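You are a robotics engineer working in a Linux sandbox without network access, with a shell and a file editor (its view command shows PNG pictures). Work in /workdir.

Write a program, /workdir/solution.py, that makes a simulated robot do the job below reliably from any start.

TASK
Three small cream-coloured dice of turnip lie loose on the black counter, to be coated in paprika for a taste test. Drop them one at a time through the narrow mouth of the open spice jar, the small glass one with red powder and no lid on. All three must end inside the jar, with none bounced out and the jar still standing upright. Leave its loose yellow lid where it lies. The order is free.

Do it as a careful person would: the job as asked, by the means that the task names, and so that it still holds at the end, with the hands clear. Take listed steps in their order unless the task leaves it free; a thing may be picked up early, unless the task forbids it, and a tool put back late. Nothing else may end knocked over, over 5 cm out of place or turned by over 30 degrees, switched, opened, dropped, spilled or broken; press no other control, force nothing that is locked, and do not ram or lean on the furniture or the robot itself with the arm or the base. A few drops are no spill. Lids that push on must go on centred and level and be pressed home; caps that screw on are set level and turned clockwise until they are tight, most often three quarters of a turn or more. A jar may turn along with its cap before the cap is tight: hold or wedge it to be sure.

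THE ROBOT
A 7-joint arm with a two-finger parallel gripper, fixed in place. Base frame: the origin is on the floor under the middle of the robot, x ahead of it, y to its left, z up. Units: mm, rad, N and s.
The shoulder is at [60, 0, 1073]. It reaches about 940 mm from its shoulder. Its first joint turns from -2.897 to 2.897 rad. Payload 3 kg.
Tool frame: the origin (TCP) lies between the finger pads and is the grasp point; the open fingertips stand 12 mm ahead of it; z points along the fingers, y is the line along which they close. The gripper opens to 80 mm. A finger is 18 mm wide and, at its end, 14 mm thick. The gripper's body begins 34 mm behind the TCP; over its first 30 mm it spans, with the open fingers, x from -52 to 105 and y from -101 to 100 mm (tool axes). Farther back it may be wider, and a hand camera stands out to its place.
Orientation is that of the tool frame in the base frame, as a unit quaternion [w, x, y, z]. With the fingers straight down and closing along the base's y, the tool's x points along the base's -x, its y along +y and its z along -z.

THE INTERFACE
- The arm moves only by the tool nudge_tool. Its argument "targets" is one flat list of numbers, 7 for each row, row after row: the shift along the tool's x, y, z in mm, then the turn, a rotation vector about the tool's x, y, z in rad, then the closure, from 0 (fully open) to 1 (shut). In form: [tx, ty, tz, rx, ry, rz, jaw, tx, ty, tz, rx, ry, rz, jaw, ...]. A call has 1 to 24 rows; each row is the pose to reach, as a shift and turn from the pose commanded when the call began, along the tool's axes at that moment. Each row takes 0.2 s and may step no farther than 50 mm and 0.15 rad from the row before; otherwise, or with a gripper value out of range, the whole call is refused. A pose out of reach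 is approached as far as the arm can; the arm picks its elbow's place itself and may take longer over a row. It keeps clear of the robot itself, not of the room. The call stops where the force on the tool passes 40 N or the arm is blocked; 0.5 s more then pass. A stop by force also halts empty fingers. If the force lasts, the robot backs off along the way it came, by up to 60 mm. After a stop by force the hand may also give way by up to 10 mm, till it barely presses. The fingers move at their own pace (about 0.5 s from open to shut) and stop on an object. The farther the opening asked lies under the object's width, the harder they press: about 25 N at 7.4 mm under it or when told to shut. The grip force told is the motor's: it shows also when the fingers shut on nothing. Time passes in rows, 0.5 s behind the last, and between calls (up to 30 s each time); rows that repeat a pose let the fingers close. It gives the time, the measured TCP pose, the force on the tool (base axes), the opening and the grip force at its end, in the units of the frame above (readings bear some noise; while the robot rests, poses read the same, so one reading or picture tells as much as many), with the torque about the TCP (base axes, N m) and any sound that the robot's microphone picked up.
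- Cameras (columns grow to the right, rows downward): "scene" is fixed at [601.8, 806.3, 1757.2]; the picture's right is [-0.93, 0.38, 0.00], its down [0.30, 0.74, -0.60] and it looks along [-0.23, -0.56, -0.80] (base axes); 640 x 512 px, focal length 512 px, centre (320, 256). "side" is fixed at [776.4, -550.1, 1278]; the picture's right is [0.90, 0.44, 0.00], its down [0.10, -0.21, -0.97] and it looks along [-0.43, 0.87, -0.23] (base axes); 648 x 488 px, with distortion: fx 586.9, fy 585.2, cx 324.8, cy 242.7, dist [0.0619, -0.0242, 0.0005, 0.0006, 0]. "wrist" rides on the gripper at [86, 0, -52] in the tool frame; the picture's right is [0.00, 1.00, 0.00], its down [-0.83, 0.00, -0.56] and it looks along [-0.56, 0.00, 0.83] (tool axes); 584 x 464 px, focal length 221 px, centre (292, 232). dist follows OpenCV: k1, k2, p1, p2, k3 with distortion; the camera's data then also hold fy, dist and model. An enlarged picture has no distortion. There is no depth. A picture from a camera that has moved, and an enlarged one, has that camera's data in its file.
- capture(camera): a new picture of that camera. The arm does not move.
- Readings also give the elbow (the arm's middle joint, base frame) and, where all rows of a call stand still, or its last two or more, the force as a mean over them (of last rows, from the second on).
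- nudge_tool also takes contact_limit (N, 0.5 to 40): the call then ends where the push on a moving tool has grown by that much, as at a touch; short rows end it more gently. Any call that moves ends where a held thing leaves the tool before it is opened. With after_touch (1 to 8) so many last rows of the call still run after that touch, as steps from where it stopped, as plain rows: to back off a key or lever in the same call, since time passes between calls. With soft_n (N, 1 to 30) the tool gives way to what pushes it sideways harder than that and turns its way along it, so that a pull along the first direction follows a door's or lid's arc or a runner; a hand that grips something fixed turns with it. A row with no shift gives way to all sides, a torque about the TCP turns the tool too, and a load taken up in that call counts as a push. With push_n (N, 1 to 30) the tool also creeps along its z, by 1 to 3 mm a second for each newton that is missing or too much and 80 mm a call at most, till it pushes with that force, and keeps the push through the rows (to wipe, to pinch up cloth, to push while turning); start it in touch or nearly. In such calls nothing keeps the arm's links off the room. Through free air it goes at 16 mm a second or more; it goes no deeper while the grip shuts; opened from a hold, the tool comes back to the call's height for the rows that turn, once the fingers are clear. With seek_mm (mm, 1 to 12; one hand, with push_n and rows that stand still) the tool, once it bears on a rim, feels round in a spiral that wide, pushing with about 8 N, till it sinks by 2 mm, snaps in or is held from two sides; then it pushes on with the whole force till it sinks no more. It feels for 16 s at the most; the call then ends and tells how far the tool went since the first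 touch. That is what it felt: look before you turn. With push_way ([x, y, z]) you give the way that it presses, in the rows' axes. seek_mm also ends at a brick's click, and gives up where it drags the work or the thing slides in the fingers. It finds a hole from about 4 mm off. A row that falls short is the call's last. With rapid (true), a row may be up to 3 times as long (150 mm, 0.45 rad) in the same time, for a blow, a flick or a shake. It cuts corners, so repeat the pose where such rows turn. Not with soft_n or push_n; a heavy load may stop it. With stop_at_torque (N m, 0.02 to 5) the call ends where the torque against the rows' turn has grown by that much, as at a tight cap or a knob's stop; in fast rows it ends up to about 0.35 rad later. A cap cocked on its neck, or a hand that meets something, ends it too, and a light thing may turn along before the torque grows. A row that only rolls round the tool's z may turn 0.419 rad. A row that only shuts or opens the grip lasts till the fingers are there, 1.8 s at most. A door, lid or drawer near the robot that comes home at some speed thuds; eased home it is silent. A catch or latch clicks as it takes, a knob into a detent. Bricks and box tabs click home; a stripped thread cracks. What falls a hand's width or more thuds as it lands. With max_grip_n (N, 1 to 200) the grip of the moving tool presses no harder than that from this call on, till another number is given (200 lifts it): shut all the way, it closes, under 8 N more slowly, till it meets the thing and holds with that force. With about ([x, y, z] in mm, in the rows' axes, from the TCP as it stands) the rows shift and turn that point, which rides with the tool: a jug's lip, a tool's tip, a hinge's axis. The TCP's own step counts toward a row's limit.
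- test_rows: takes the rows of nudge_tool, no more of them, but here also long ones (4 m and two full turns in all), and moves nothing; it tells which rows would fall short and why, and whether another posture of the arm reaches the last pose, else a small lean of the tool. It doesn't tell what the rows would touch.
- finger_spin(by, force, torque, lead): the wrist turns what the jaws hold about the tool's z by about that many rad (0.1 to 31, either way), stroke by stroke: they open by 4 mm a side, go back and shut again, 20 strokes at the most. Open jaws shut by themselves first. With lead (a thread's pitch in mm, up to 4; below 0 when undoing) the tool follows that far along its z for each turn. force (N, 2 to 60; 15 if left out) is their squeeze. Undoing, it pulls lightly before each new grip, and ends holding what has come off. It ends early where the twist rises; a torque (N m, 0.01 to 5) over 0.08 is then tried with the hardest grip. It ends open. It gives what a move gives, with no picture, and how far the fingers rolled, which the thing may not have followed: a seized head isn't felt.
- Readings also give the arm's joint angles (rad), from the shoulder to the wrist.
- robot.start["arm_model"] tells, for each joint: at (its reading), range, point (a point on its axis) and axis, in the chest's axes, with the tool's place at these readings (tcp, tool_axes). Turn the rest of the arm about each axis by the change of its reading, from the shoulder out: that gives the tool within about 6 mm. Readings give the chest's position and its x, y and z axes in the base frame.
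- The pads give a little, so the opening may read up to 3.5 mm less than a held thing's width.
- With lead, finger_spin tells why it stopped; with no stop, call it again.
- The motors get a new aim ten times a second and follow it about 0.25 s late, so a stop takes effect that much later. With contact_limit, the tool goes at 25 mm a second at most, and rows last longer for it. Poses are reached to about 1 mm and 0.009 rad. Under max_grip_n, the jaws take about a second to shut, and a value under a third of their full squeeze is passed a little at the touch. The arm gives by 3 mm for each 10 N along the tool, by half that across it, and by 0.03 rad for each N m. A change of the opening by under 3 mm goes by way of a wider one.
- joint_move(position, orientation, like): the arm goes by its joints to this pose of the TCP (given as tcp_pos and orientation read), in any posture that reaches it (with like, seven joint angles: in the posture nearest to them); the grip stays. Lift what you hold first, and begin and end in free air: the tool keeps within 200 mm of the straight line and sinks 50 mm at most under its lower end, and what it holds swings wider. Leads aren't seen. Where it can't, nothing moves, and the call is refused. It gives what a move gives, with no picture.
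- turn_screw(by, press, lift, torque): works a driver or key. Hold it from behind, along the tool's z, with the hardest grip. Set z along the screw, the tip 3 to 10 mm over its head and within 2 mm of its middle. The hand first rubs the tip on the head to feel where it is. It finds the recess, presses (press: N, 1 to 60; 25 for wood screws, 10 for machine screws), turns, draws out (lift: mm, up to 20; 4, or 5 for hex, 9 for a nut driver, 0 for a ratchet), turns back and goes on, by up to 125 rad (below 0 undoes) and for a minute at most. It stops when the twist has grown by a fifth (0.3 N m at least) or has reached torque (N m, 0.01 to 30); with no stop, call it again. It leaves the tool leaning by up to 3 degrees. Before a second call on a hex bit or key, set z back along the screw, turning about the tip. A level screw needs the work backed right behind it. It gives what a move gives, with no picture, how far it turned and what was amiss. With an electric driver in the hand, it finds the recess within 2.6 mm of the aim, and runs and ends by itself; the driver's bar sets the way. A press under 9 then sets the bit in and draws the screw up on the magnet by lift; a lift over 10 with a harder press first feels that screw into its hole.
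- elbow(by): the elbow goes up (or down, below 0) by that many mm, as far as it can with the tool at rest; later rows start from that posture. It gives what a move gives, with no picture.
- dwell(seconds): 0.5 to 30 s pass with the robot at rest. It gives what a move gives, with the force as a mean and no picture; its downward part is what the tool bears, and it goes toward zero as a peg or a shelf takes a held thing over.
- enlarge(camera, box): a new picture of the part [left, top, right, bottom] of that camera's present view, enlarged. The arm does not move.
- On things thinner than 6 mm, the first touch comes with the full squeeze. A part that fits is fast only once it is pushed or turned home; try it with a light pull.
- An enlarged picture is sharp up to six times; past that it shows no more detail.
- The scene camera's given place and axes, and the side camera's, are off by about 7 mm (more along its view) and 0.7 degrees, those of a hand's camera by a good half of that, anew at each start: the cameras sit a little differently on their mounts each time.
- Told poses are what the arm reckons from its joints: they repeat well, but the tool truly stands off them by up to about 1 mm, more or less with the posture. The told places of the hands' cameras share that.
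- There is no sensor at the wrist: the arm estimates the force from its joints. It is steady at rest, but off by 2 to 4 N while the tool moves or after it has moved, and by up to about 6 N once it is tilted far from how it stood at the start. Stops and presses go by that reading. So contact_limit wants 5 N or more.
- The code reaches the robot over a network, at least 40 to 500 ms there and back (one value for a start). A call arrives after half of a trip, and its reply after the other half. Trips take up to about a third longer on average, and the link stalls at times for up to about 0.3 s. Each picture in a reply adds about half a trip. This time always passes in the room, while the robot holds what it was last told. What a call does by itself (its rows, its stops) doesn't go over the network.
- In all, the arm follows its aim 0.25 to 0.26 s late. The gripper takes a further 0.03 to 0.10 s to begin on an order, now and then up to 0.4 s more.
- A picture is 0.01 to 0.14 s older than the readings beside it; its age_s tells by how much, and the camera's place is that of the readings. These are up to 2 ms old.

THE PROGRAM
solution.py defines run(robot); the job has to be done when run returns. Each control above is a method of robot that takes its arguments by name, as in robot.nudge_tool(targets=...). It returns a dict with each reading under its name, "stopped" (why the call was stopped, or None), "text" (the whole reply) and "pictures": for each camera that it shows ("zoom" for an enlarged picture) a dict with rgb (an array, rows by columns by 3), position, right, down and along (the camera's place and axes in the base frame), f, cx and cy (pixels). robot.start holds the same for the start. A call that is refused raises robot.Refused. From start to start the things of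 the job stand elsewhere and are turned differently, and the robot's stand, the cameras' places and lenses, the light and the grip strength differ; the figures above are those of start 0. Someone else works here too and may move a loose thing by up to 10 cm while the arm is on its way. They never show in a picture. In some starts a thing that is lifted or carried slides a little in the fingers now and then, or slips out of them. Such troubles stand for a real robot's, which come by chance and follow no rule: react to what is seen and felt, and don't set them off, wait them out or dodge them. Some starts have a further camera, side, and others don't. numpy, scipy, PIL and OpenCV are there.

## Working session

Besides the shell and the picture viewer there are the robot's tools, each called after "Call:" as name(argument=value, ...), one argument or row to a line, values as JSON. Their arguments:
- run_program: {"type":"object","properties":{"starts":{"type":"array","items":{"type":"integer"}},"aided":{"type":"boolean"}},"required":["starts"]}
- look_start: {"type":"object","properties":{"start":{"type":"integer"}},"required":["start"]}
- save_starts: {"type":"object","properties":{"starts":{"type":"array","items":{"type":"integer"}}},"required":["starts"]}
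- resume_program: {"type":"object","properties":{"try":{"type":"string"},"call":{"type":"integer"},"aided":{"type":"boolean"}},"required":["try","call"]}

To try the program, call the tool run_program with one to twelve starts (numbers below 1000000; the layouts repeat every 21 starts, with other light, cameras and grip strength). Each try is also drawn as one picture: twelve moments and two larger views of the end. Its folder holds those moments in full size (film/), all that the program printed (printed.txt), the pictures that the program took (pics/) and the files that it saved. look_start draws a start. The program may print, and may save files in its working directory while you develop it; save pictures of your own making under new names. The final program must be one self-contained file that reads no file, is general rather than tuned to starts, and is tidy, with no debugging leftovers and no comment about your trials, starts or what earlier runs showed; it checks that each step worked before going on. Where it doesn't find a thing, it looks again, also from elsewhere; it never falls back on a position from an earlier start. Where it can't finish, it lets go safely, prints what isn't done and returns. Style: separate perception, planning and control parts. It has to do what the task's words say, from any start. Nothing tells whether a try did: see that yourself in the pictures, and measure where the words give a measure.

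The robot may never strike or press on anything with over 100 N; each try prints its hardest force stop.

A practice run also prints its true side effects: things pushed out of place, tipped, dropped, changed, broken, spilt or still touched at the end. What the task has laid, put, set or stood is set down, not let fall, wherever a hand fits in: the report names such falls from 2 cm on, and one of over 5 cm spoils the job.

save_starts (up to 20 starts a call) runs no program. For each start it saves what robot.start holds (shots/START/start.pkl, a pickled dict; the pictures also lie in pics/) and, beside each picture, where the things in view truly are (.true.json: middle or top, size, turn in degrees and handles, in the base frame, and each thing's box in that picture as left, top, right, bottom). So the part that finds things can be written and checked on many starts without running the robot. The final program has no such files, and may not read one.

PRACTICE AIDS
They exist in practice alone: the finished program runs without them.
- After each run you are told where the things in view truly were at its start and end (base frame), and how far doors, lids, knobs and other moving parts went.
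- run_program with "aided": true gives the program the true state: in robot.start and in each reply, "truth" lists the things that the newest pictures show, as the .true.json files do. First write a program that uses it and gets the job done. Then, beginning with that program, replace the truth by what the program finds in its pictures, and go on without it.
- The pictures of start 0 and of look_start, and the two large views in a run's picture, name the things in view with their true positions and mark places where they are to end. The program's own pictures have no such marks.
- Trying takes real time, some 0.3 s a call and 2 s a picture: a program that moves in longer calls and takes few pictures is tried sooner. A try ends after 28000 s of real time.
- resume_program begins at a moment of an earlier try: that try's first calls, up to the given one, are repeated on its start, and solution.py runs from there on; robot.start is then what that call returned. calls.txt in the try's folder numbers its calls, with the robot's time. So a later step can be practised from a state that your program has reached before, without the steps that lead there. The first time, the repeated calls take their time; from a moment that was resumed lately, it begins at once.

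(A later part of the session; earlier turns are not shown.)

```bash
cd /workdir; ls; cat build.sh; wc -l src/*; cat src/a_head.py src/b_perc.py
```

```text
base_explore.py
build.sh
cal17.pkl
cal_test.py
core.py
dbg.py
hull_test.py
models.pkl
pics
runs
shots
solution.py
src
start0
t_cyl.py
t_grasp.py
t_out.py
tools.py
#!/bin/bash
cd /workdir; cat src/a_head.py src/b_perc.py src/c_perc2.py src/d_plan.py src/e_ctrl.py > core.py
cp core.py solution.py; [ "$1" = final ] || cat src/z_debug.py >> solution.py
python3 -c "import solution"
  123 src/a_head.py
  286 src/b_perc.py
   87 src/c_perc2.py
  249 src/d_plan.py
  361 src/e_ctrl.py
   29 src/z_debug.py
 1135 total
"""Drop three turnip dice, one at a time, into the open paprika jar.

Perception  calibrates the wrist camera on the counter's speckles, finds jar and dice,
            carves each die's shape from its outlines and watches it in the fingers.
Planning    chooses viewpoints and grasps that are in reach and clear of other things.
Control     moves the arm and runs the job, checking each step before the next.

Units are mm, rad and N; places are in the base frame unless said otherwise.
"""
import itertools
from dataclasses import dataclass, field, replace

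import cv2
import numpy as np
from scipy.optimize import least_squares
from scipy.spatial import ConvexHull, HalfspaceIntersection, QhullError
from scipy.spatial.transform import Rotation

# The things of the job. Heights are over the counter.
DICE = 3
COUNTER_Z = 910.0
DIE_MIDDLE = 8.0
DIE_TALLEST = 21.0
JAR_HEIGHT = 100.0
JAR_RADIUS = 21.5
JAR_SHOULDER = 80.0
NECK_RADIUS = 17.5
MOUTH_RADIUS = 15.0

# The robot. Places on the hand are in the tool frame.
SHOULDER = np.array([60.0, 0.0, 1073.0])
UPPER_ARM, FOREARM = 326.6, 392.8
WRIST_BACK, WRIST_OFFSET = 207.0, 88.0
ROLL_RANGE = (-1.8, 3.35)
FULL_OPENING = 80.0
FINGERTIP = 12.0
PAD_HALF_WIDTH = 9.0
PAD_HEEL = -6.0
CAMERA_PLACE = np.array([86.0, 0.0, -52.0])
CAMERA_AXES = np.array([[0.0, 1.0, 0.0], [-0.826, 0.0, -0.563], [-0.563, 0.0, 0.826]]).T
FINGER_ROW = 0.25  # below this slope from its axis, the wrist camera sees the fingers

UP = np.array([0.0, 0.0, 1.0])


# ======================================================================================
# Geometry
# ======================================================================================

def heading(angle):
    return np.array([np.cos(angle), np.sin(angle), 0.0])


def bearing(point):
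    """Direction of a point as seen from the shoulder."""
    return float(np.arctan2(point[1] - SHOULDER[1], point[0] - SHOULDER[0]))


def flat_distance(a, b):
    return np.linalg.norm(np.asarray(a)[..., :2] - np.asarray(b)[..., :2], axis=-1)


def at_height(point, z):
    return np.array([point[0], point[1], z], float)


def plane_grid(centre, half, step):
    """Level square of points round a centre; columns run along x, rows along y."""
    ticks = np.arange(-half, half + step / 2, step)
    x, y = np.meshgrid(ticks, ticks)
    return np.stack([x, y, np.zeros_like(x)], -1) + centre


def enclosing_circle(points):
    """Centre and radius of the smallest circle round points seen from above."""
    origin = points[0, :2]
    centre, radius = cv2.minEnclosingCircle(((points[:, :2] - origin) * 100).astype(np.float32))
    return origin + np.array(centre) / 100, radius / 100


@dataclass(frozen=True)
class Pose:
    """Tool pose: fingers down, turned by yaw, then leant so that they point along lean."""
    place: np.ndarray
    yaw: float
    lean: np.ndarray = field(default_factory=lambda: np.zeros(3))

    @property
    def axes(self):
        turn = Rotation.from_rotvec(np.cross(self.lean, UP)) * Rotation.from_rotvec(self.yaw * UP)
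        return turn.as_matrix() * [-1.0, 1.0, -1.0]

    @staticmethod
    def from_axes(place, axes, yaw_near):
        level = axes[:, 2] * [1.0, 1.0, 0.0]
        sine = np.linalg.norm(level)
        lean = level * np.arctan2(sine, -axes[2, 2]) / max(sine, 1e-9)
        ahead = -Rotation.from_rotvec(np.cross(UP, lean)).apply(axes[:, 0])
        turn = np.arctan2(ahead[1], ahead[0]) - yaw_near
        return Pose(np.array(place, float), yaw_near + (turn + np.pi) % (2 * np.pi) - np.pi, lean)

    def to_base(self, points):
        return self.place + points @ self.axes.T

    def to_tool(self, points):
        return (points - self.place) @ self.axes

    def at(self, place):
        return replace(self, place=np.array(place, float))

    def raised_to(self, z):
        return self.at(at_height(self.place, z))

    def swung(self, angle):
        """The same pose turned about the vertical, so that what it holds stays level."""
        return Pose(self.place, self.yaw + angle, Rotation.from_rotvec(angle * UP).apply(self.lean))

    def toward(self, other, share):
        return Pose(self.place + share * (other.place - self.place),
                    self.yaw + share * (other.yaw - self.yaw),
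                    self.lean + share * (other.lean - self.lean))


# ======================================================================================
# Perception
# ======================================================================================

class View:
    """A picture with its camera; mount_error (shift, turn) corrects the camera's told pose."""

    def __init__(self, picture, mount_error=np.zeros(6), on_wrist=True):
        self.rgb = np.ascontiguousarray(picture["rgb"])
        self.focal = float(picture["f"])
        self.centre = np.array([picture["cx"], picture["cy"]], float) - 0.5
        self.on_wrist = on_wrist
        self.told_place = np.array(picture["position"], float)
        told = np.stack([picture["right"], picture["down"], picture["along"]], 1)
        self.told_axes = Rotation.from_matrix(told).as_matrix()
        self.correct(mount_error)

    def correct(self, mount_error):
        self.place = self.told_place + self.told_axes @ mount_error[:3]
        self.axes = self.told_axes @ Rotation.from_rotvec(mount_error[3:]).as_matrix()

    def depth(self, points):
        return (points - self.place) @ self.axes[:, 2]

    def project(self, points):
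        local = (points - self.place) @ self.axes
        return self.focal * local[..., :2] / np.maximum(local[..., 2:], 1e-3) + self.centre

    def rays(self, pixels):
        slopes = (pixels - self.centre) / self.focal
        return np.concatenate([slopes, np.ones_like(slopes[..., :1])], -1) @ self.axes.T

    def on_level(self, pixels, z):
        rays = self.rays(pixels)
        return self.place + rays * (z - self.place[2]) / np.minimum(rays[..., 2:], -1e-6)

    def shows(self, pixels):
        """Whether pixels lie in the picture and off the open fingers."""
        height, width = self.rgb.shape[:2]
        u, v = pixels[..., 0], pixels[..., 1]
        inside = (u > 1) & (u < width - 2) & (v > 1) & (v < height - 2)
        if not self.on_wrist:
            return inside
        slopes = (pixels - self.centre) / self.focal
        between_fingers = (abs(slopes[..., 0]) < 0.3) & (slopes[..., 1] < 0.8)
        return inside & ((slopes[..., 1] < FINGER_ROW) | between_fingers)

    def sample(self, image, points):
        """Values of an image of this view at a 2D array of points, and which of them show."""
        pixels = self.project(points)
        maps = np.clip(pixels, -10, 5000).astype(np.float32)
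        return cv2.remap(image, maps[..., 0], maps[..., 1], cv2.INTER_LINEAR), self.shows(pixels)


def blur(image, sigma):
    return cv2.GaussianBlur(image.astype(np.float32), (0, 0), sigma)


def disc(radius):
    return cv2.getStructuringElement(cv2.MORPH_ELLIPSE, (2 * radius + 1, 2 * radius + 1))


# ---- Calibration of the wrist camera -------------------------------------------------

def speckle_matches(views, centre):
    """Pixels that show the same counter speckles, for each pair of views."""
    half, search = 16, 12
    grid = plane_grid(centre, 260, 1.0)
    speckles, usable = [], []
    for view in views:
        flat, shown = view.sample(view.rgb.astype(np.float32), grid)
        yellow = flat[..., 0] + flat[..., 1] - flat[..., 2]
        speckles.append(blur(yellow, 1.2) - blur(yellow, 5))
        steep = (view.place[2] - centre[2]) / np.linalg.norm(grid - view.place, axis=-1) > 0.55
        good = shown & steep & (blur(flat.max(-1), 1.5) < 130)
        usable.append(cv2.erode(good.astype(np.uint8), np.ones((2 * half + 9,) * 2), borderValue=0))
    wide = half + search
    spots = list(itertools.product(range(wide, len(grid) - wide, 24), repeat=2))
    matches = []
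    for i, j in itertools.combinations(range(len(views)), 2):
        pairs = []
        for y, x in spots:
            if not (usable[i][y, x] and usable[j][y, x]):
                continue
            fit = cv2.matchTemplate(speckles[j][y - wide:y + wide + 1, x - wide:x + wide + 1],
                                    speckles[i][y - half:y + half + 1, x - half:x + half + 1],
                                    cv2.TM_CCOEFF_NORMED)
            _, best, _, (u, v) = cv2.minMaxLoc(fit)
            if best > 0.6 and 0 < u < 2 * search and 0 < v < 2 * search:
                shift = [u + peak_offset(fit[v, u - 1:u + 2]) - search,
                         v + peak_offset(fit[v - 1:v + 2, u]) - search, 0.0]
                pairs.append((grid[y, x], grid[y, x] + shift))
        if len(pairs) > 3:
            pairs = np.array(pairs)
            matches.append((views[i], views[i].project(pairs[:, 0]),
                            views[j], views[j].project(pairs[:, 1])))
    return matches


def peak_offset(three):
    return 0.5 * (three[0] - three[2]) / min(three[0] - 2 * three[1] + three[2], -1e-6)


def calibrate(views, centre):
    """The wrist camera's mount error and the counter's height, or None if the views disagree."""
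    def residuals(x):
        for view in views:
            view.correct(x[:6])
        z = COUNTER_Z + x[6]
        gaps = [(a.on_level(pa, z) - b.on_level(pb, z))[:, :2].ravel() for a, pa, b, pb in matches]
        return np.concatenate(gaps + [x / [10, 10, 10, 0.02, 0.02, 0.02, 1.0]])

    x = np.zeros(7)
    for _ in range(2):
        matches = speckle_matches(views, at_height(centre, COUNTER_Z))
        if sum(len(match[1]) for match in matches) < 150:
            return None
        x = least_squares(residuals, x, loss="soft_l1", f_scale=0.3,
                          x_scale=[1, 1, 1, 0.005, 0.005, 0.005, 1]).x
    if np.median(abs(residuals(x))) > 0.5:
        return None
    return x[:6], COUNTER_Z + x[6]


# ---- The jar -------------------------------------------------------------------------

def paprika(rgb):
    """How much each pixel looks like the powder, from 0 to 1."""
    red, green, blue = np.moveaxis(blur(rgb, 0.6), -1, 0)
    purity = (red - np.maximum(green, blue)) / (red + 25)
    return np.clip((purity - 0.28) / 0.16, 0, 1)


def jar_evidence(view, grid):
    """For each point of a grid on the counter: does a slim red column stand there, and is it seen?"""
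    red = paprika(view.rgb)
    red_or_label = np.maximum(red, np.clip((blur(view.rgb, 0.6).min(-1) - 70) / 40, 0, 1))
    sight = (grid - view.place) * [1, 1, 0]
    sight /= np.linalg.norm(sight, axis=-1, keepdims=True) + 1e-6
    across = np.cross(sight, UP)

    def mean(image, spots):
        return np.mean([view.sample(image, grid + a * across + s * sight + z * UP)[0]
                        for a, s, z in spots], 0)

    top = mean(red, [(0, -12, 70), (-11, -10, 68), (11, -10, 68), (0, 0, 68)])
    body = mean(red_or_label, [(a, -15, z) for a in (-10, 10) for z in (12, 28, 44)])
    beside = mean(np.maximum(red, 0.5 * red_or_label),
                  [(a, 0, z) for a in (-31, 31) for z in (25, 45, 65)] + [(0, 30, 85), (0, -36, 0)])
    shown = view.shows(view.project(grid + 70 * UP)) & view.shows(view.project(grid + 10 * UP))
    return top * (0.4 + 0.6 * body) - beside, shown


def find_jar(views, counter_z):
    """Rough place of the jar's foot, or None."""
    grid = plane_grid(at_height(SHOULDER, counter_z), 900, 5.0)
    evidence, shown = map(np.array, zip(*[jar_evidence(view, grid) for view in views]))
    score = (evidence * shown).sum(0) / (shown.sum(0) + 0.5)
    reach = flat_distance(grid, SHOULDER)
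    score = blur(np.where((reach > 280) & (reach < 880), score, 0), 0.8)
    best = np.unravel_index(score.argmax(), score.shape)
    return grid[best] if score[best] > 0.3 else None


def jar_axis(view, guess):
    """Foot of the jar from a view down its neck: the centre of its rings. None if it isn't there."""
    step = 0.2
    grid = plane_grid(guess + 88 * UP, 36, step)
    flat, _ = view.sample(view.rgb, grid)
    powder = cv2.morphologyEx((paprika(flat) > 0.35).astype(np.uint8), cv2.MORPH_CLOSE, disc(3))
    inside = cv2.distanceTransform(powder, cv2.DIST_L2, 5) * step
    if not 7 < inside.max() < JAR_RADIUS + 3:
        return None
    centre = grid[np.unravel_index(inside.argmax(), inside.shape)][:2]
    smooth = blur(flat[..., 0], 1.5)
    slope = np.stack(np.gradient(smooth)[::-1], -1).reshape(-1, 2)
    strength = np.linalg.norm(slope, axis=1)
    edges = strength > 2.0
    points = grid.reshape(-1, 3)[edges, :2]
    along = (slope[edges] / strength[edges, None])[:, ::-1] * [1, -1]
    for tolerance in (4.0, 3.0, 2.0, 1.5, 1.0, 1.0):
        radius = np.linalg.norm(points - centre, axis=1)
        miss = ((points - centre) * along).sum(1)
        weight = (radius > 10) * (radius < 24) * np.minimum(strength[edges], 8)
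        weight = weight / (1 + (miss / tolerance) ** 2) ** 2
        if weight.sum() < 500:
            return None
        normal = along.T * weight
        centre = centre + np.linalg.lstsq(normal @ along, normal @ miss, rcond=None)[0]
    return at_height(centre, guess[2])


def mouth_is_clear(view, jar):
    """Whether only powder shows down the neck."""
    grid = plane_grid(jar + 88 * UP, 10, 0.5)
    red, _ = view.sample(paprika(view.rgb), grid)
    return red[flat_distance(grid, jar) < 10].mean() > 0.85


# ---- The dice ------------------------------------------------------------------------

def pale_spots(view, counter_z):
    """Places of die-sized, cream spots with a dark surround."""
    rgb = blur(view.rgb, 0.6)
    light = rgb[..., :2].mean(-1)
    raised = cv2.morphologyEx(light, cv2.MORPH_TOPHAT, disc(16))
    mask = (raised > np.maximum(40, 0.45 * cv2.dilate(raised, disc(3)))).astype(np.uint8)
    count, labels, stats, middles = cv2.connectedComponentsWithStats(mask, connectivity=4)
    places = []
    for k in range(1, count):
        if not 12 <= stats[k, cv2.CC_STAT_AREA] <= 1500 or not view.shows(middles[k]):
            continue
        place = view.on_level(middles[k], counter_z + DIE_MIDDLE)
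        if not 250 < flat_distance(place, SHOULDER) < 1000:
            continue
        spot = (labels == k).astype(np.uint8)
        rays = view.rays(np.argwhere(spot)[:, ::-1].astype(float))
        ball = rays / np.linalg.norm(rays, axis=1, keepdims=True) * np.linalg.norm(place - view.place)
        narrow, wide = 4 * np.sqrt(np.linalg.eigvalsh(np.cov(ball.T))[1:])
        ring = (cv2.dilate(spot, disc(4)) > cv2.dilate(spot, disc(2)))
        red, green, blue = rgb[spot > 0].mean(0)
        sized = narrow > 11 and 15 < wide < 33
        cream = 0.75 < green / red < 1.2 and 0.45 < blue / red < 1.2
        if sized and cream and np.percentile(light[ring], 65) < 0.55 * light[spot > 0].mean():
            places.append(place)
    return places


def find_dice(views, counter_z):
    """Places where several views agree on a pale spot, the surest first; glare doesn't stay put."""
    groups = []
    for view in views:
        for place in pale_spots(view, counter_z):
            near = [group for group in groups if flat_distance(np.mean(group, 0), place) < 11]
            if near:
                near[0].append(place)
            else:
                groups.append([place])
    groups.sort(key=len, reverse=True)
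    return [np.mean(group, 0) for group in groups if len(group) > 1]


def sharp_edges(rgb):
    """Strength of crisp edges; speckles and glare are soft in an enlarged picture."""
    def steepness(sigma):
        rows, columns = np.gradient(blur(rgb, sigma), axis=(0, 1))
        return np.sqrt((rows ** 2 + columns ** 2).mean(-1))

    return steepness(1.3) - steepness(3.5)


def die_outline(view, guess):
    """Convex outline in pixels of the die near a place, or None where it doesn't stand out."""
    scale = view.focal / view.depth(guess)
    edges = sharp_edges(view.rgb)
    noise = np.percentile(edges, 90)
    light = blur(view.rgb[..., 0], 1.3)
    for threshold in (max(2.0, 2.5 * noise), max(3.5, 3.5 * noise), max(6.0, 5.0 * noise)):
        mask = cv2.morphologyEx((edges > threshold).astype(np.uint8), cv2.MORPH_CLOSE, disc(2))
        for contour in cv2.findContours(mask, cv2.RETR_LIST, cv2.CHAIN_APPROX_NONE)[0][::-1]:
            hull = cv2.convexHull(contour)
            if not 180 < cv2.contourArea(hull) / scale ** 2 < 800:
                continue
            if cv2.pointPolygonTest(hull, tuple(map(float, view.project(guess))), True) < -3 * scale:
                continue
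            outline = snap_outline(hull, mask, light)
            if outline is not None:
                return outline
    return None


def snap_outline(hull, edge_mask, light):
    """Shrink a hull onto the middle of its edge; None unless it is a closed edge round a pale thing."""
    filled = cv2.fillConvexPoly(np.zeros_like(edge_mask), hull, 1)
    core = cv2.erode(filled, disc(2))
    border = core > cv2.erode(core, disc(1))
    outside = cv2.dilate(filled, disc(6)) > cv2.dilate(filled, disc(2))
    touches_frame = filled[[0, -1]].any() or filled[:, [0, -1]].any()
    if touches_frame or cv2.dilate(edge_mask, disc(1))[border].mean() < 0.88:
        return None
    if np.median(light[core > 0]) < 1.25 * np.percentile(light[outside], 25):
        return None
    contour = max(cv2.findContours(core, cv2.RETR_EXTERNAL, cv2.CHAIN_APPROX_NONE)[0], key=len)
    return cv2.approxPolyDP(cv2.convexHull(contour), 1.0, True)[:, 0].astype(float)
```

```bash
cd /workdir; cat src/c_perc2.py src/d_plan.py
```

```text
@dataclass
class Die:
    """A die on the counter, as the convex body that fills its outlines."""
    corners: np.ndarray
    faces: np.ndarray  # rows (normal, offset), negative inside
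    centre: np.ndarray


def carve_die(sightings, guess, counter_z):
    """The die that (view, outline) pairs show, or None if they don't show one and the same die."""
    faces = [[0, 0, -1, counter_z], [0, 0, 1, -counter_z - DIE_TALLEST]]
    for view, outline in sightings:
        rays = view.rays(outline)
        normals = np.cross(rays, np.roll(rays, -1, 0))
        normals /= np.linalg.norm(normals, axis=1, keepdims=True)
        normals *= -np.sign(normals @ rays.mean(0))[:, None]
        faces.extend(np.c_[normals, -normals @ view.place])
    faces = np.array(faces)
    trials = plane_grid(at_height(guess, counter_z + 6), 12, 2.0).reshape(-1, 3)
    inner = trials[(trials @ faces[:, :3].T + faces[:, 3]).max(1).argmin()]
    try:
        corners = HalfspaceIntersection(faces, inner).intersections
        volume = ConvexHull(corners).volume
    except QhullError:
        return None
    for view, outline in sightings:
        carved = cv2.contourArea(silhouette(view, corners).astype(np.float32))
        if carved < 0.88 * cv2.contourArea(outline.astype(np.float32)):
            return None
    centre, radius = enclosing_circle(corners)
    if not (8.5 < radius < 16.5 and 1500 < volume < 9000):
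        return None
    return Die(corners, faces, at_height(centre, counter_z + DIE_MIDDLE))


def silhouette(view, corners):
    return cv2.convexHull(view.project(corners).astype(np.float32))[:, 0].astype(float)


def outline_centre(view, outline, z):
    return at_height(enclosing_circle(view.on_level(outline, z))[0], z)


# ---- The counter and what else is on it ----------------------------------------------

def dark(view):
    return blur(view.rgb[..., 0], 1.2) < 105


class Surroundings:
    """The counter's extent, and how far points are from anything paler than the counter."""

    def __init__(self, views, jar):
        self.counter_z = jar[2]
        grid = plane_grid(jar, 900, 6.0)
        votes, shown = map(np.array, zip(*[view.sample(dark(view).astype(np.float32), grid)
                                           for view in views]))
        bare = ((votes * shown).sum(0) > 0.6 * shown.sum(0)).astype(np.uint8)
        count, labels = cv2.connectedComponents(cv2.morphologyEx(bare, cv2.MORPH_OPEN, disc(2)))
        near_jar = np.bincount(labels[flat_distance(grid, jar) < 150], minlength=count + 1)
        cells = grid[labels == 1 + near_jar[1:].argmax()][:, :2]
        cells = np.vstack([cells, plane_grid(jar, 20, 40.0).reshape(-1, 3)[:, :2]])
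        self.borders = ConvexHull(cells).equations
        self.maps = []
        for view in views:
            self.add(view)

    def inset(self, points):
        """How far inside the counter's edge points lie."""
        return -(points[..., :2] @ self.borders[:, :2].T + self.borders[:, 2]).max(-1)

    def add(self, view):
        pixels = np.indices(view.rgb.shape[:2])[::-1].transpose(1, 2, 0).astype(float)
        spots = view.on_level(pixels, self.counter_z)
        floor = (self.inset(spots) < 8) & (flat_distance(spots, SHOULDER) < 950)
        free = dark(view) | floor | ~view.shows(pixels)
        self.maps.append((view, cv2.distanceTransform(free.astype(np.uint8), cv2.DIST_L2, 3)))

    def clearance(self, points):
        """Distance of points from clutter, by the view that shows the widest gap."""
        widest = np.full(len(points), -1.0)
        for view, gaps in self.maps:
            gap, shown = view.sample(gaps, points[None])
            widest = np.maximum(widest, np.where(shown[0], gap[0] * view.depth(points) / view.focal, -1))
        return np.where(widest < 0, 100.0, widest)


# ======================================================================================
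# Planning
# ======================================================================================

TIP_OVER_COUNTER = 4.0
TIP_OVER_RIM = 2.2
TRAVEL_HEIGHT = JAR_HEIGHT + 20.0
JAW_PLAY = 7.0  # between each open finger and the die


def box_points(xs, ys, zs, step=9.0):
    """Points on the surface of a box."""
    ticks = [np.linspace(a, b, int(np.ceil(abs(b - a) / step)) + 1) for a, b in (xs, ys, zs)]
    points = np.stack(np.meshgrid(*ticks), -1).reshape(-1, 3)
    return points[((points == points.min(0)) | (points == points.max(0))).any(1)]


def hand_body():
    palm = box_points((-1, 1), (-102, 102), (-108, -34), 12.0)
    palm[:, 0] *= np.interp(palm[:, 2], [-108, -34], [29, 20])
    housing = box_points((-52, -26), (-17, 17), (-81, -43))
    camera = box_points((-13, 13), (-13, 13), (-26, 1)) @ CAMERA_AXES.T + CAMERA_PLACE
    stalk = np.linspace([28, 0, -90], [82, 0, -67], 8)
    flange = [46 * heading(a) - z * UP for a in np.arange(0, 6.2, 0.4) for z in (108, 140, 175)]
    return np.vstack([palm, housing, camera, stalk + [0, 6, 0], stalk - [0, 6, 0], flange])


HAND_BODY = hand_body()


def finger_points(opening):
    tip = box_points((-PAD_HALF_WIDTH, PAD_HALF_WIDTH), (0, 14), (PAD_HEEL, FINGERTIP))
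    knuckle = box_points((-11, 11), (12, 27), (-34, -17), 15.0)
    finger = np.vstack([tip, knuckle]) + [0, opening / 2, 0]
    return np.vstack([finger, finger * [1, -1, 1]])


def hand_points(opening):
    return np.vstack([finger_points(opening), HAND_BODY])


OPEN_HAND = hand_points(FULL_OPENING)


def lowest(pose, points=OPEN_HAND):
    return pose.to_base(points)[:, 2].min()


def lifted_clear(pose, counter_z):
    """The pose, raised if need be till the whole hand passes over the jar."""
    return pose.at(pose.place + UP * max(0.0, counter_z + TRAVEL_HEIGHT - lowest(pose)))


def wrist_place(pose):
    along = pose.axes[:, 2]
    behind = pose.place - WRIST_BACK * along
    inward = SHOULDER - behind
    inward -= (inward @ along) * along
    return behind + WRIST_OFFSET * inward / np.linalg.norm(inward)


def in_reach(pose):
    stretch = np.linalg.norm(wrist_place(pose) - SHOULDER)
    roll = pose.yaw - bearing(pose.place)
    return 260 < stretch < UPPER_ARM + FOREARM - 5 and ROLL_RANGE[0] < roll < ROLL_RANGE[1]


def forearm_points(pose):
    """Points along the underside of wrist and forearm, with the elbow up."""
    wrist = wrist_place(pose)
    span = np.linalg.norm(wrist - SHOULDER)
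    along = (wrist - SHOULDER) / span
    ahead = min((UPPER_ARM ** 2 - FOREARM ** 2 + span ** 2) / (2 * span), UPPER_ARM)
    side = np.cross(along, UP) / np.linalg.norm(np.cross(along, UP))
    elbow = SHOULDER + ahead * along + np.sqrt(UPPER_ARM ** 2 - ahead ** 2) * np.cross(side, along)
    line = np.vstack([np.linspace(pose.to_base(-WRIST_BACK * UP), wrist, 4), np.linspace(wrist, elbow, 14)])
    return np.vstack([line + 90 * np.sin(a) * side - 75 * np.cos(a) * UP for a in np.linspace(-1.5, 1.5, 9)])


def jar_clearance(points, jar):
    """Least distance of points from the jar."""
    radial, height = flat_distance(points, jar), points[:, 2] - jar[2]
    return min(np.hypot(np.maximum(radial - radius, 0), np.maximum(height - top, 0)).min()
               for radius, top in ((JAR_RADIUS, JAR_SHOULDER), (NECK_RADIUS, JAR_HEIGHT)))


def crowding(clearances, wanted):
    """Cost of points that are nearer to something than wanted."""
    return float((np.clip(1 - np.asarray(clearances) / wanted, 0, 1) ** 2).sum())


def leaning(place, yaw, lean):
    """Pose that leans about the closing line; a positive lean raises the camera."""
    return Pose(np.array(place, float), yaw, -lean * heading(yaw))


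def turn_between(a, b):
    return abs(a.yaw - b.yaw) + np.linalg.norm(a.lean - b.lean)


# ---- Viewpoints ----------------------------------------------------------------------

def survey_poses(direction, counter_z, spread, radius=505.0, height=380.0, lean=0.0):
    """High poses that look outward over the counter."""
    return [leaning(at_height(SHOULDER + radius * heading(direction + turn), counter_z + height),
                    direction + turn, lean) for turn in spread]


def calibration_poses(jar):
    """Poses that see the counter round the jar with the camera turned and tilted in many ways."""
    direction = bearing(jar)
    middle = at_height(SHOULDER + 540 * heading(direction), jar[2])
    return [leaning(middle + height * UP - back * heading(direction + roll), direction + roll, lean)
            for roll, lean, height, back in ((-1.3, 0.0, 240, 40), (0.0, 0.4, 200, -40),
                                             (1.3, 0.0, 200, 20), (2.6, 0.4, 240, -20))]


def viewpoints(target, toward_eye, now, around, over_counter=False):
    """Poses, the best first, whose camera sees a target from a given direction."""
    counter_z, ranked = around.counter_z, []
    yaws = np.r_[now.yaw, bearing(target) + np.arange(-1.75, 3.4, 0.25)]
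    for yaw, lean in itertools.product(yaws, (0.0, 0.3, 0.6, 0.8)):
        pose = leaning(np.zeros(3), yaw, lean)
        sight = -toward_eye @ pose.axes @ CAMERA_AXES
        if sight[2] <= 0 or abs(sight[0] / sight[2]) > 1.0 or not -0.75 < sight[1] / sight[2] < 0.12:
            continue
        eye = pose.to_base(CAMERA_PLACE)
        eye_z = counter_z + TRAVEL_HEIGHT + eye[2] - lowest(pose)
        distance = max((eye_z - target[2]) / toward_eye[2], 110.0)
        pose = pose.at(target + distance * toward_eye - eye)
        if not in_reach(pose):
            continue
        crowd = crowding(around.clearance(pose.to_base(HAND_BODY[::3])), 15.0)
        cost = turn_between(pose, now) + 1.5 * lean + 0.1 * crowd
        if over_counter:
            cost += 3 * crowding(around.inset(pose.place), 60.0)
        ranked.append((cost, crowd, pose))
    ranked.sort(key=lambda entry: entry[0])
    return [(crowd, pose) for _, crowd, pose in ranked]


def jar_in_sightline(target, toward_eye, jar):
    line = target + np.arange(-20.0, 160.0, 4.0)[:, None] * toward_eye
    return jar_clearance(line, jar) < 15


def slant_directions(target, jar):
    """Directions from which to see a die's sides, starting on the robot's side."""
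    turns = np.radians([180, 150, 210, 120, 240, 90, 270, 60, 300])
    directions = [0.62 * heading(bearing(target) + turn) + 0.785 * UP for turn in turns]
    return [direction for direction in directions if not jar_in_sightline(target, direction, jar)]


# ---- Grasps --------------------------------------------------------------------------

@dataclass
class Grasp:
    pose: Pose
    width: float
    cost: float

    @property
    def opening(self):
        return self.width + 2 * JAW_PLAY


PAD = np.array([[x, 0.0, z] for x in np.arange(-PAD_HALF_WIDTH, PAD_HALF_WIDTH + 0.5)
                for z in np.arange(PAD_HEEL, FINGERTIP + 0.5)])


def fit_grasp(die, yaw, lean, counter_z):
    """Centre the pads on a die; the cost is low where they meet broad, parallel sides."""
    pose = leaning(np.zeros(3), yaw, lean)
    pad = pose.to_base(PAD)
    bottom = pad[:, 2].min()
    working = pad[:, 2] < bottom + 7
    pose = pose.at(at_height(die.centre - pad[working].mean(0), counter_z + TIP_OVER_COUNTER - bottom))
    closing = pose.axes[:, 1]
    slope = die.faces[:, :3] @ closing
    slope[abs(slope) < 1e-6] = 1e-6
    crossing = -(pose.to_base(PAD) @ die.faces[:, :3].T + die.faces[:, 3]) / slope
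    left, right = crossing[:, slope < 0].max(1), crossing[:, slope > 0].min(1)
    meets = right > left
    if not meets.any():
        return None
    width = right[meets].max() - left[meets].min()
    middle = (right[meets].max() + left[meets].min()) / 2
    low = meets & (pad[:, 2] < bottom + 9)
    bearing_area = np.exp(-(width - (right - left)[low]) / 1.2).sum()
    cost = 0.35 * width - np.log(0.5 + bearing_area)
    return Grasp(pose.at(pose.place + middle * closing), width, cost)


def plan_grasps(die, jar, around):
    """Grasps, the best first, that are in reach and keep the hand off jar, counter and clutter."""
    counter_z, grasps = around.counter_z, []
    yaws = bearing(die.centre) + np.arange(*ROLL_RANGE, np.radians(4))
    for yaw, lean in itertools.product(yaws, np.radians([0, -10, 10, -20, 20, 30, 38, 44, 49])):
        grasp = fit_grasp(die, yaw, lean, counter_z)
        if grasp is None or not in_reach(grasp.pose) or not in_reach(lifted_clear(grasp.pose, counter_z)):
            continue
        fingers = grasp.pose.to_base(finger_points(grasp.opening))
        body = grasp.pose.to_base(HAND_BODY)
        arm = forearm_points(grasp.pose)
        gap = jar_clearance(np.vstack([fingers, body, arm]), jar)
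        if gap < 5 or body[:, 2].min() < counter_z + 5 or arm[:, 2].min() < counter_z + 15:
            continue
        body = body[flat_distance(body, jar) > 45]
        fingers = fingers[flat_distance(fingers, die.centre) > 20]
        grasp.cost += (1.6 * abs(lean) + 3.0 * crowding(gap, 22.0)
                       + 0.05 * crowding(around.clearance(body), 18.0)
                       + 0.5 * crowding(around.clearance(fingers), 5.0)
                       + 0.1 * abs(yaw - bearing(die.centre) - 0.4))
        grasps.append(grasp)
    return sorted(grasps, key=lambda grasp: grasp.cost)


# ---- Letting go ----------------------------------------------------------------------

def over_mouth(pose, held, jar):
    """Shift a pose till the held die (tool frame) is centred in the mouth, fingertips just over it."""
    centre, _ = enclosing_circle(pose.to_base(held))
    rise = jar[2] + JAR_HEIGHT + TIP_OVER_RIM - lowest(pose, PAD)
    return pose.at(pose.place + np.r_[jar[:2] - centre, rise])


def drop_poses(level, held, jar, now):
    """Release poses, the best first; the die stays level unless the jar is too far for that."""
    ranked = []
    yaws = np.r_[now.yaw, bearing(jar) + np.arange(-1.75, 3.4, 0.25)]
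    for yaw, extra in itertools.product(yaws, (0.0, 0.2, 0.4)):
        pose = level.swung(yaw - level.yaw)
        pose = over_mouth(replace(pose, lean=pose.lean + extra * heading(bearing(jar))), held, jar)
        if in_reach(pose) and in_reach(lifted_clear(pose, jar[2])):
            ranked.append((abs(yaw - now.yaw) + 30 * extra, pose))
    return [pose for _, pose in sorted(ranked, key=lambda entry: entry[0])]


def parking_spots(near, jar, around):
    """Free places on the counter, the best first, where a die is easy to take from any side."""
    spots = plane_grid(at_height(near, around.counter_z + DIE_MIDDLE), 300, 15.0).reshape(-1, 3)
    spots = spots[(around.inset(spots) > 45) & (flat_distance(spots, jar) > 90)]
    cost = (flat_distance(spots, near) + 4 * np.maximum(0, flat_distance(spots, SHOULDER) - 700)
            + 3 * np.maximum(0, 150 - flat_distance(spots, jar))
            + 3 * np.maximum(0, 80 - around.inset(spots))
            + 8 * np.maximum(0, 60 - around.clearance(spots)))
    return spots[np.argsort(cost)]
```

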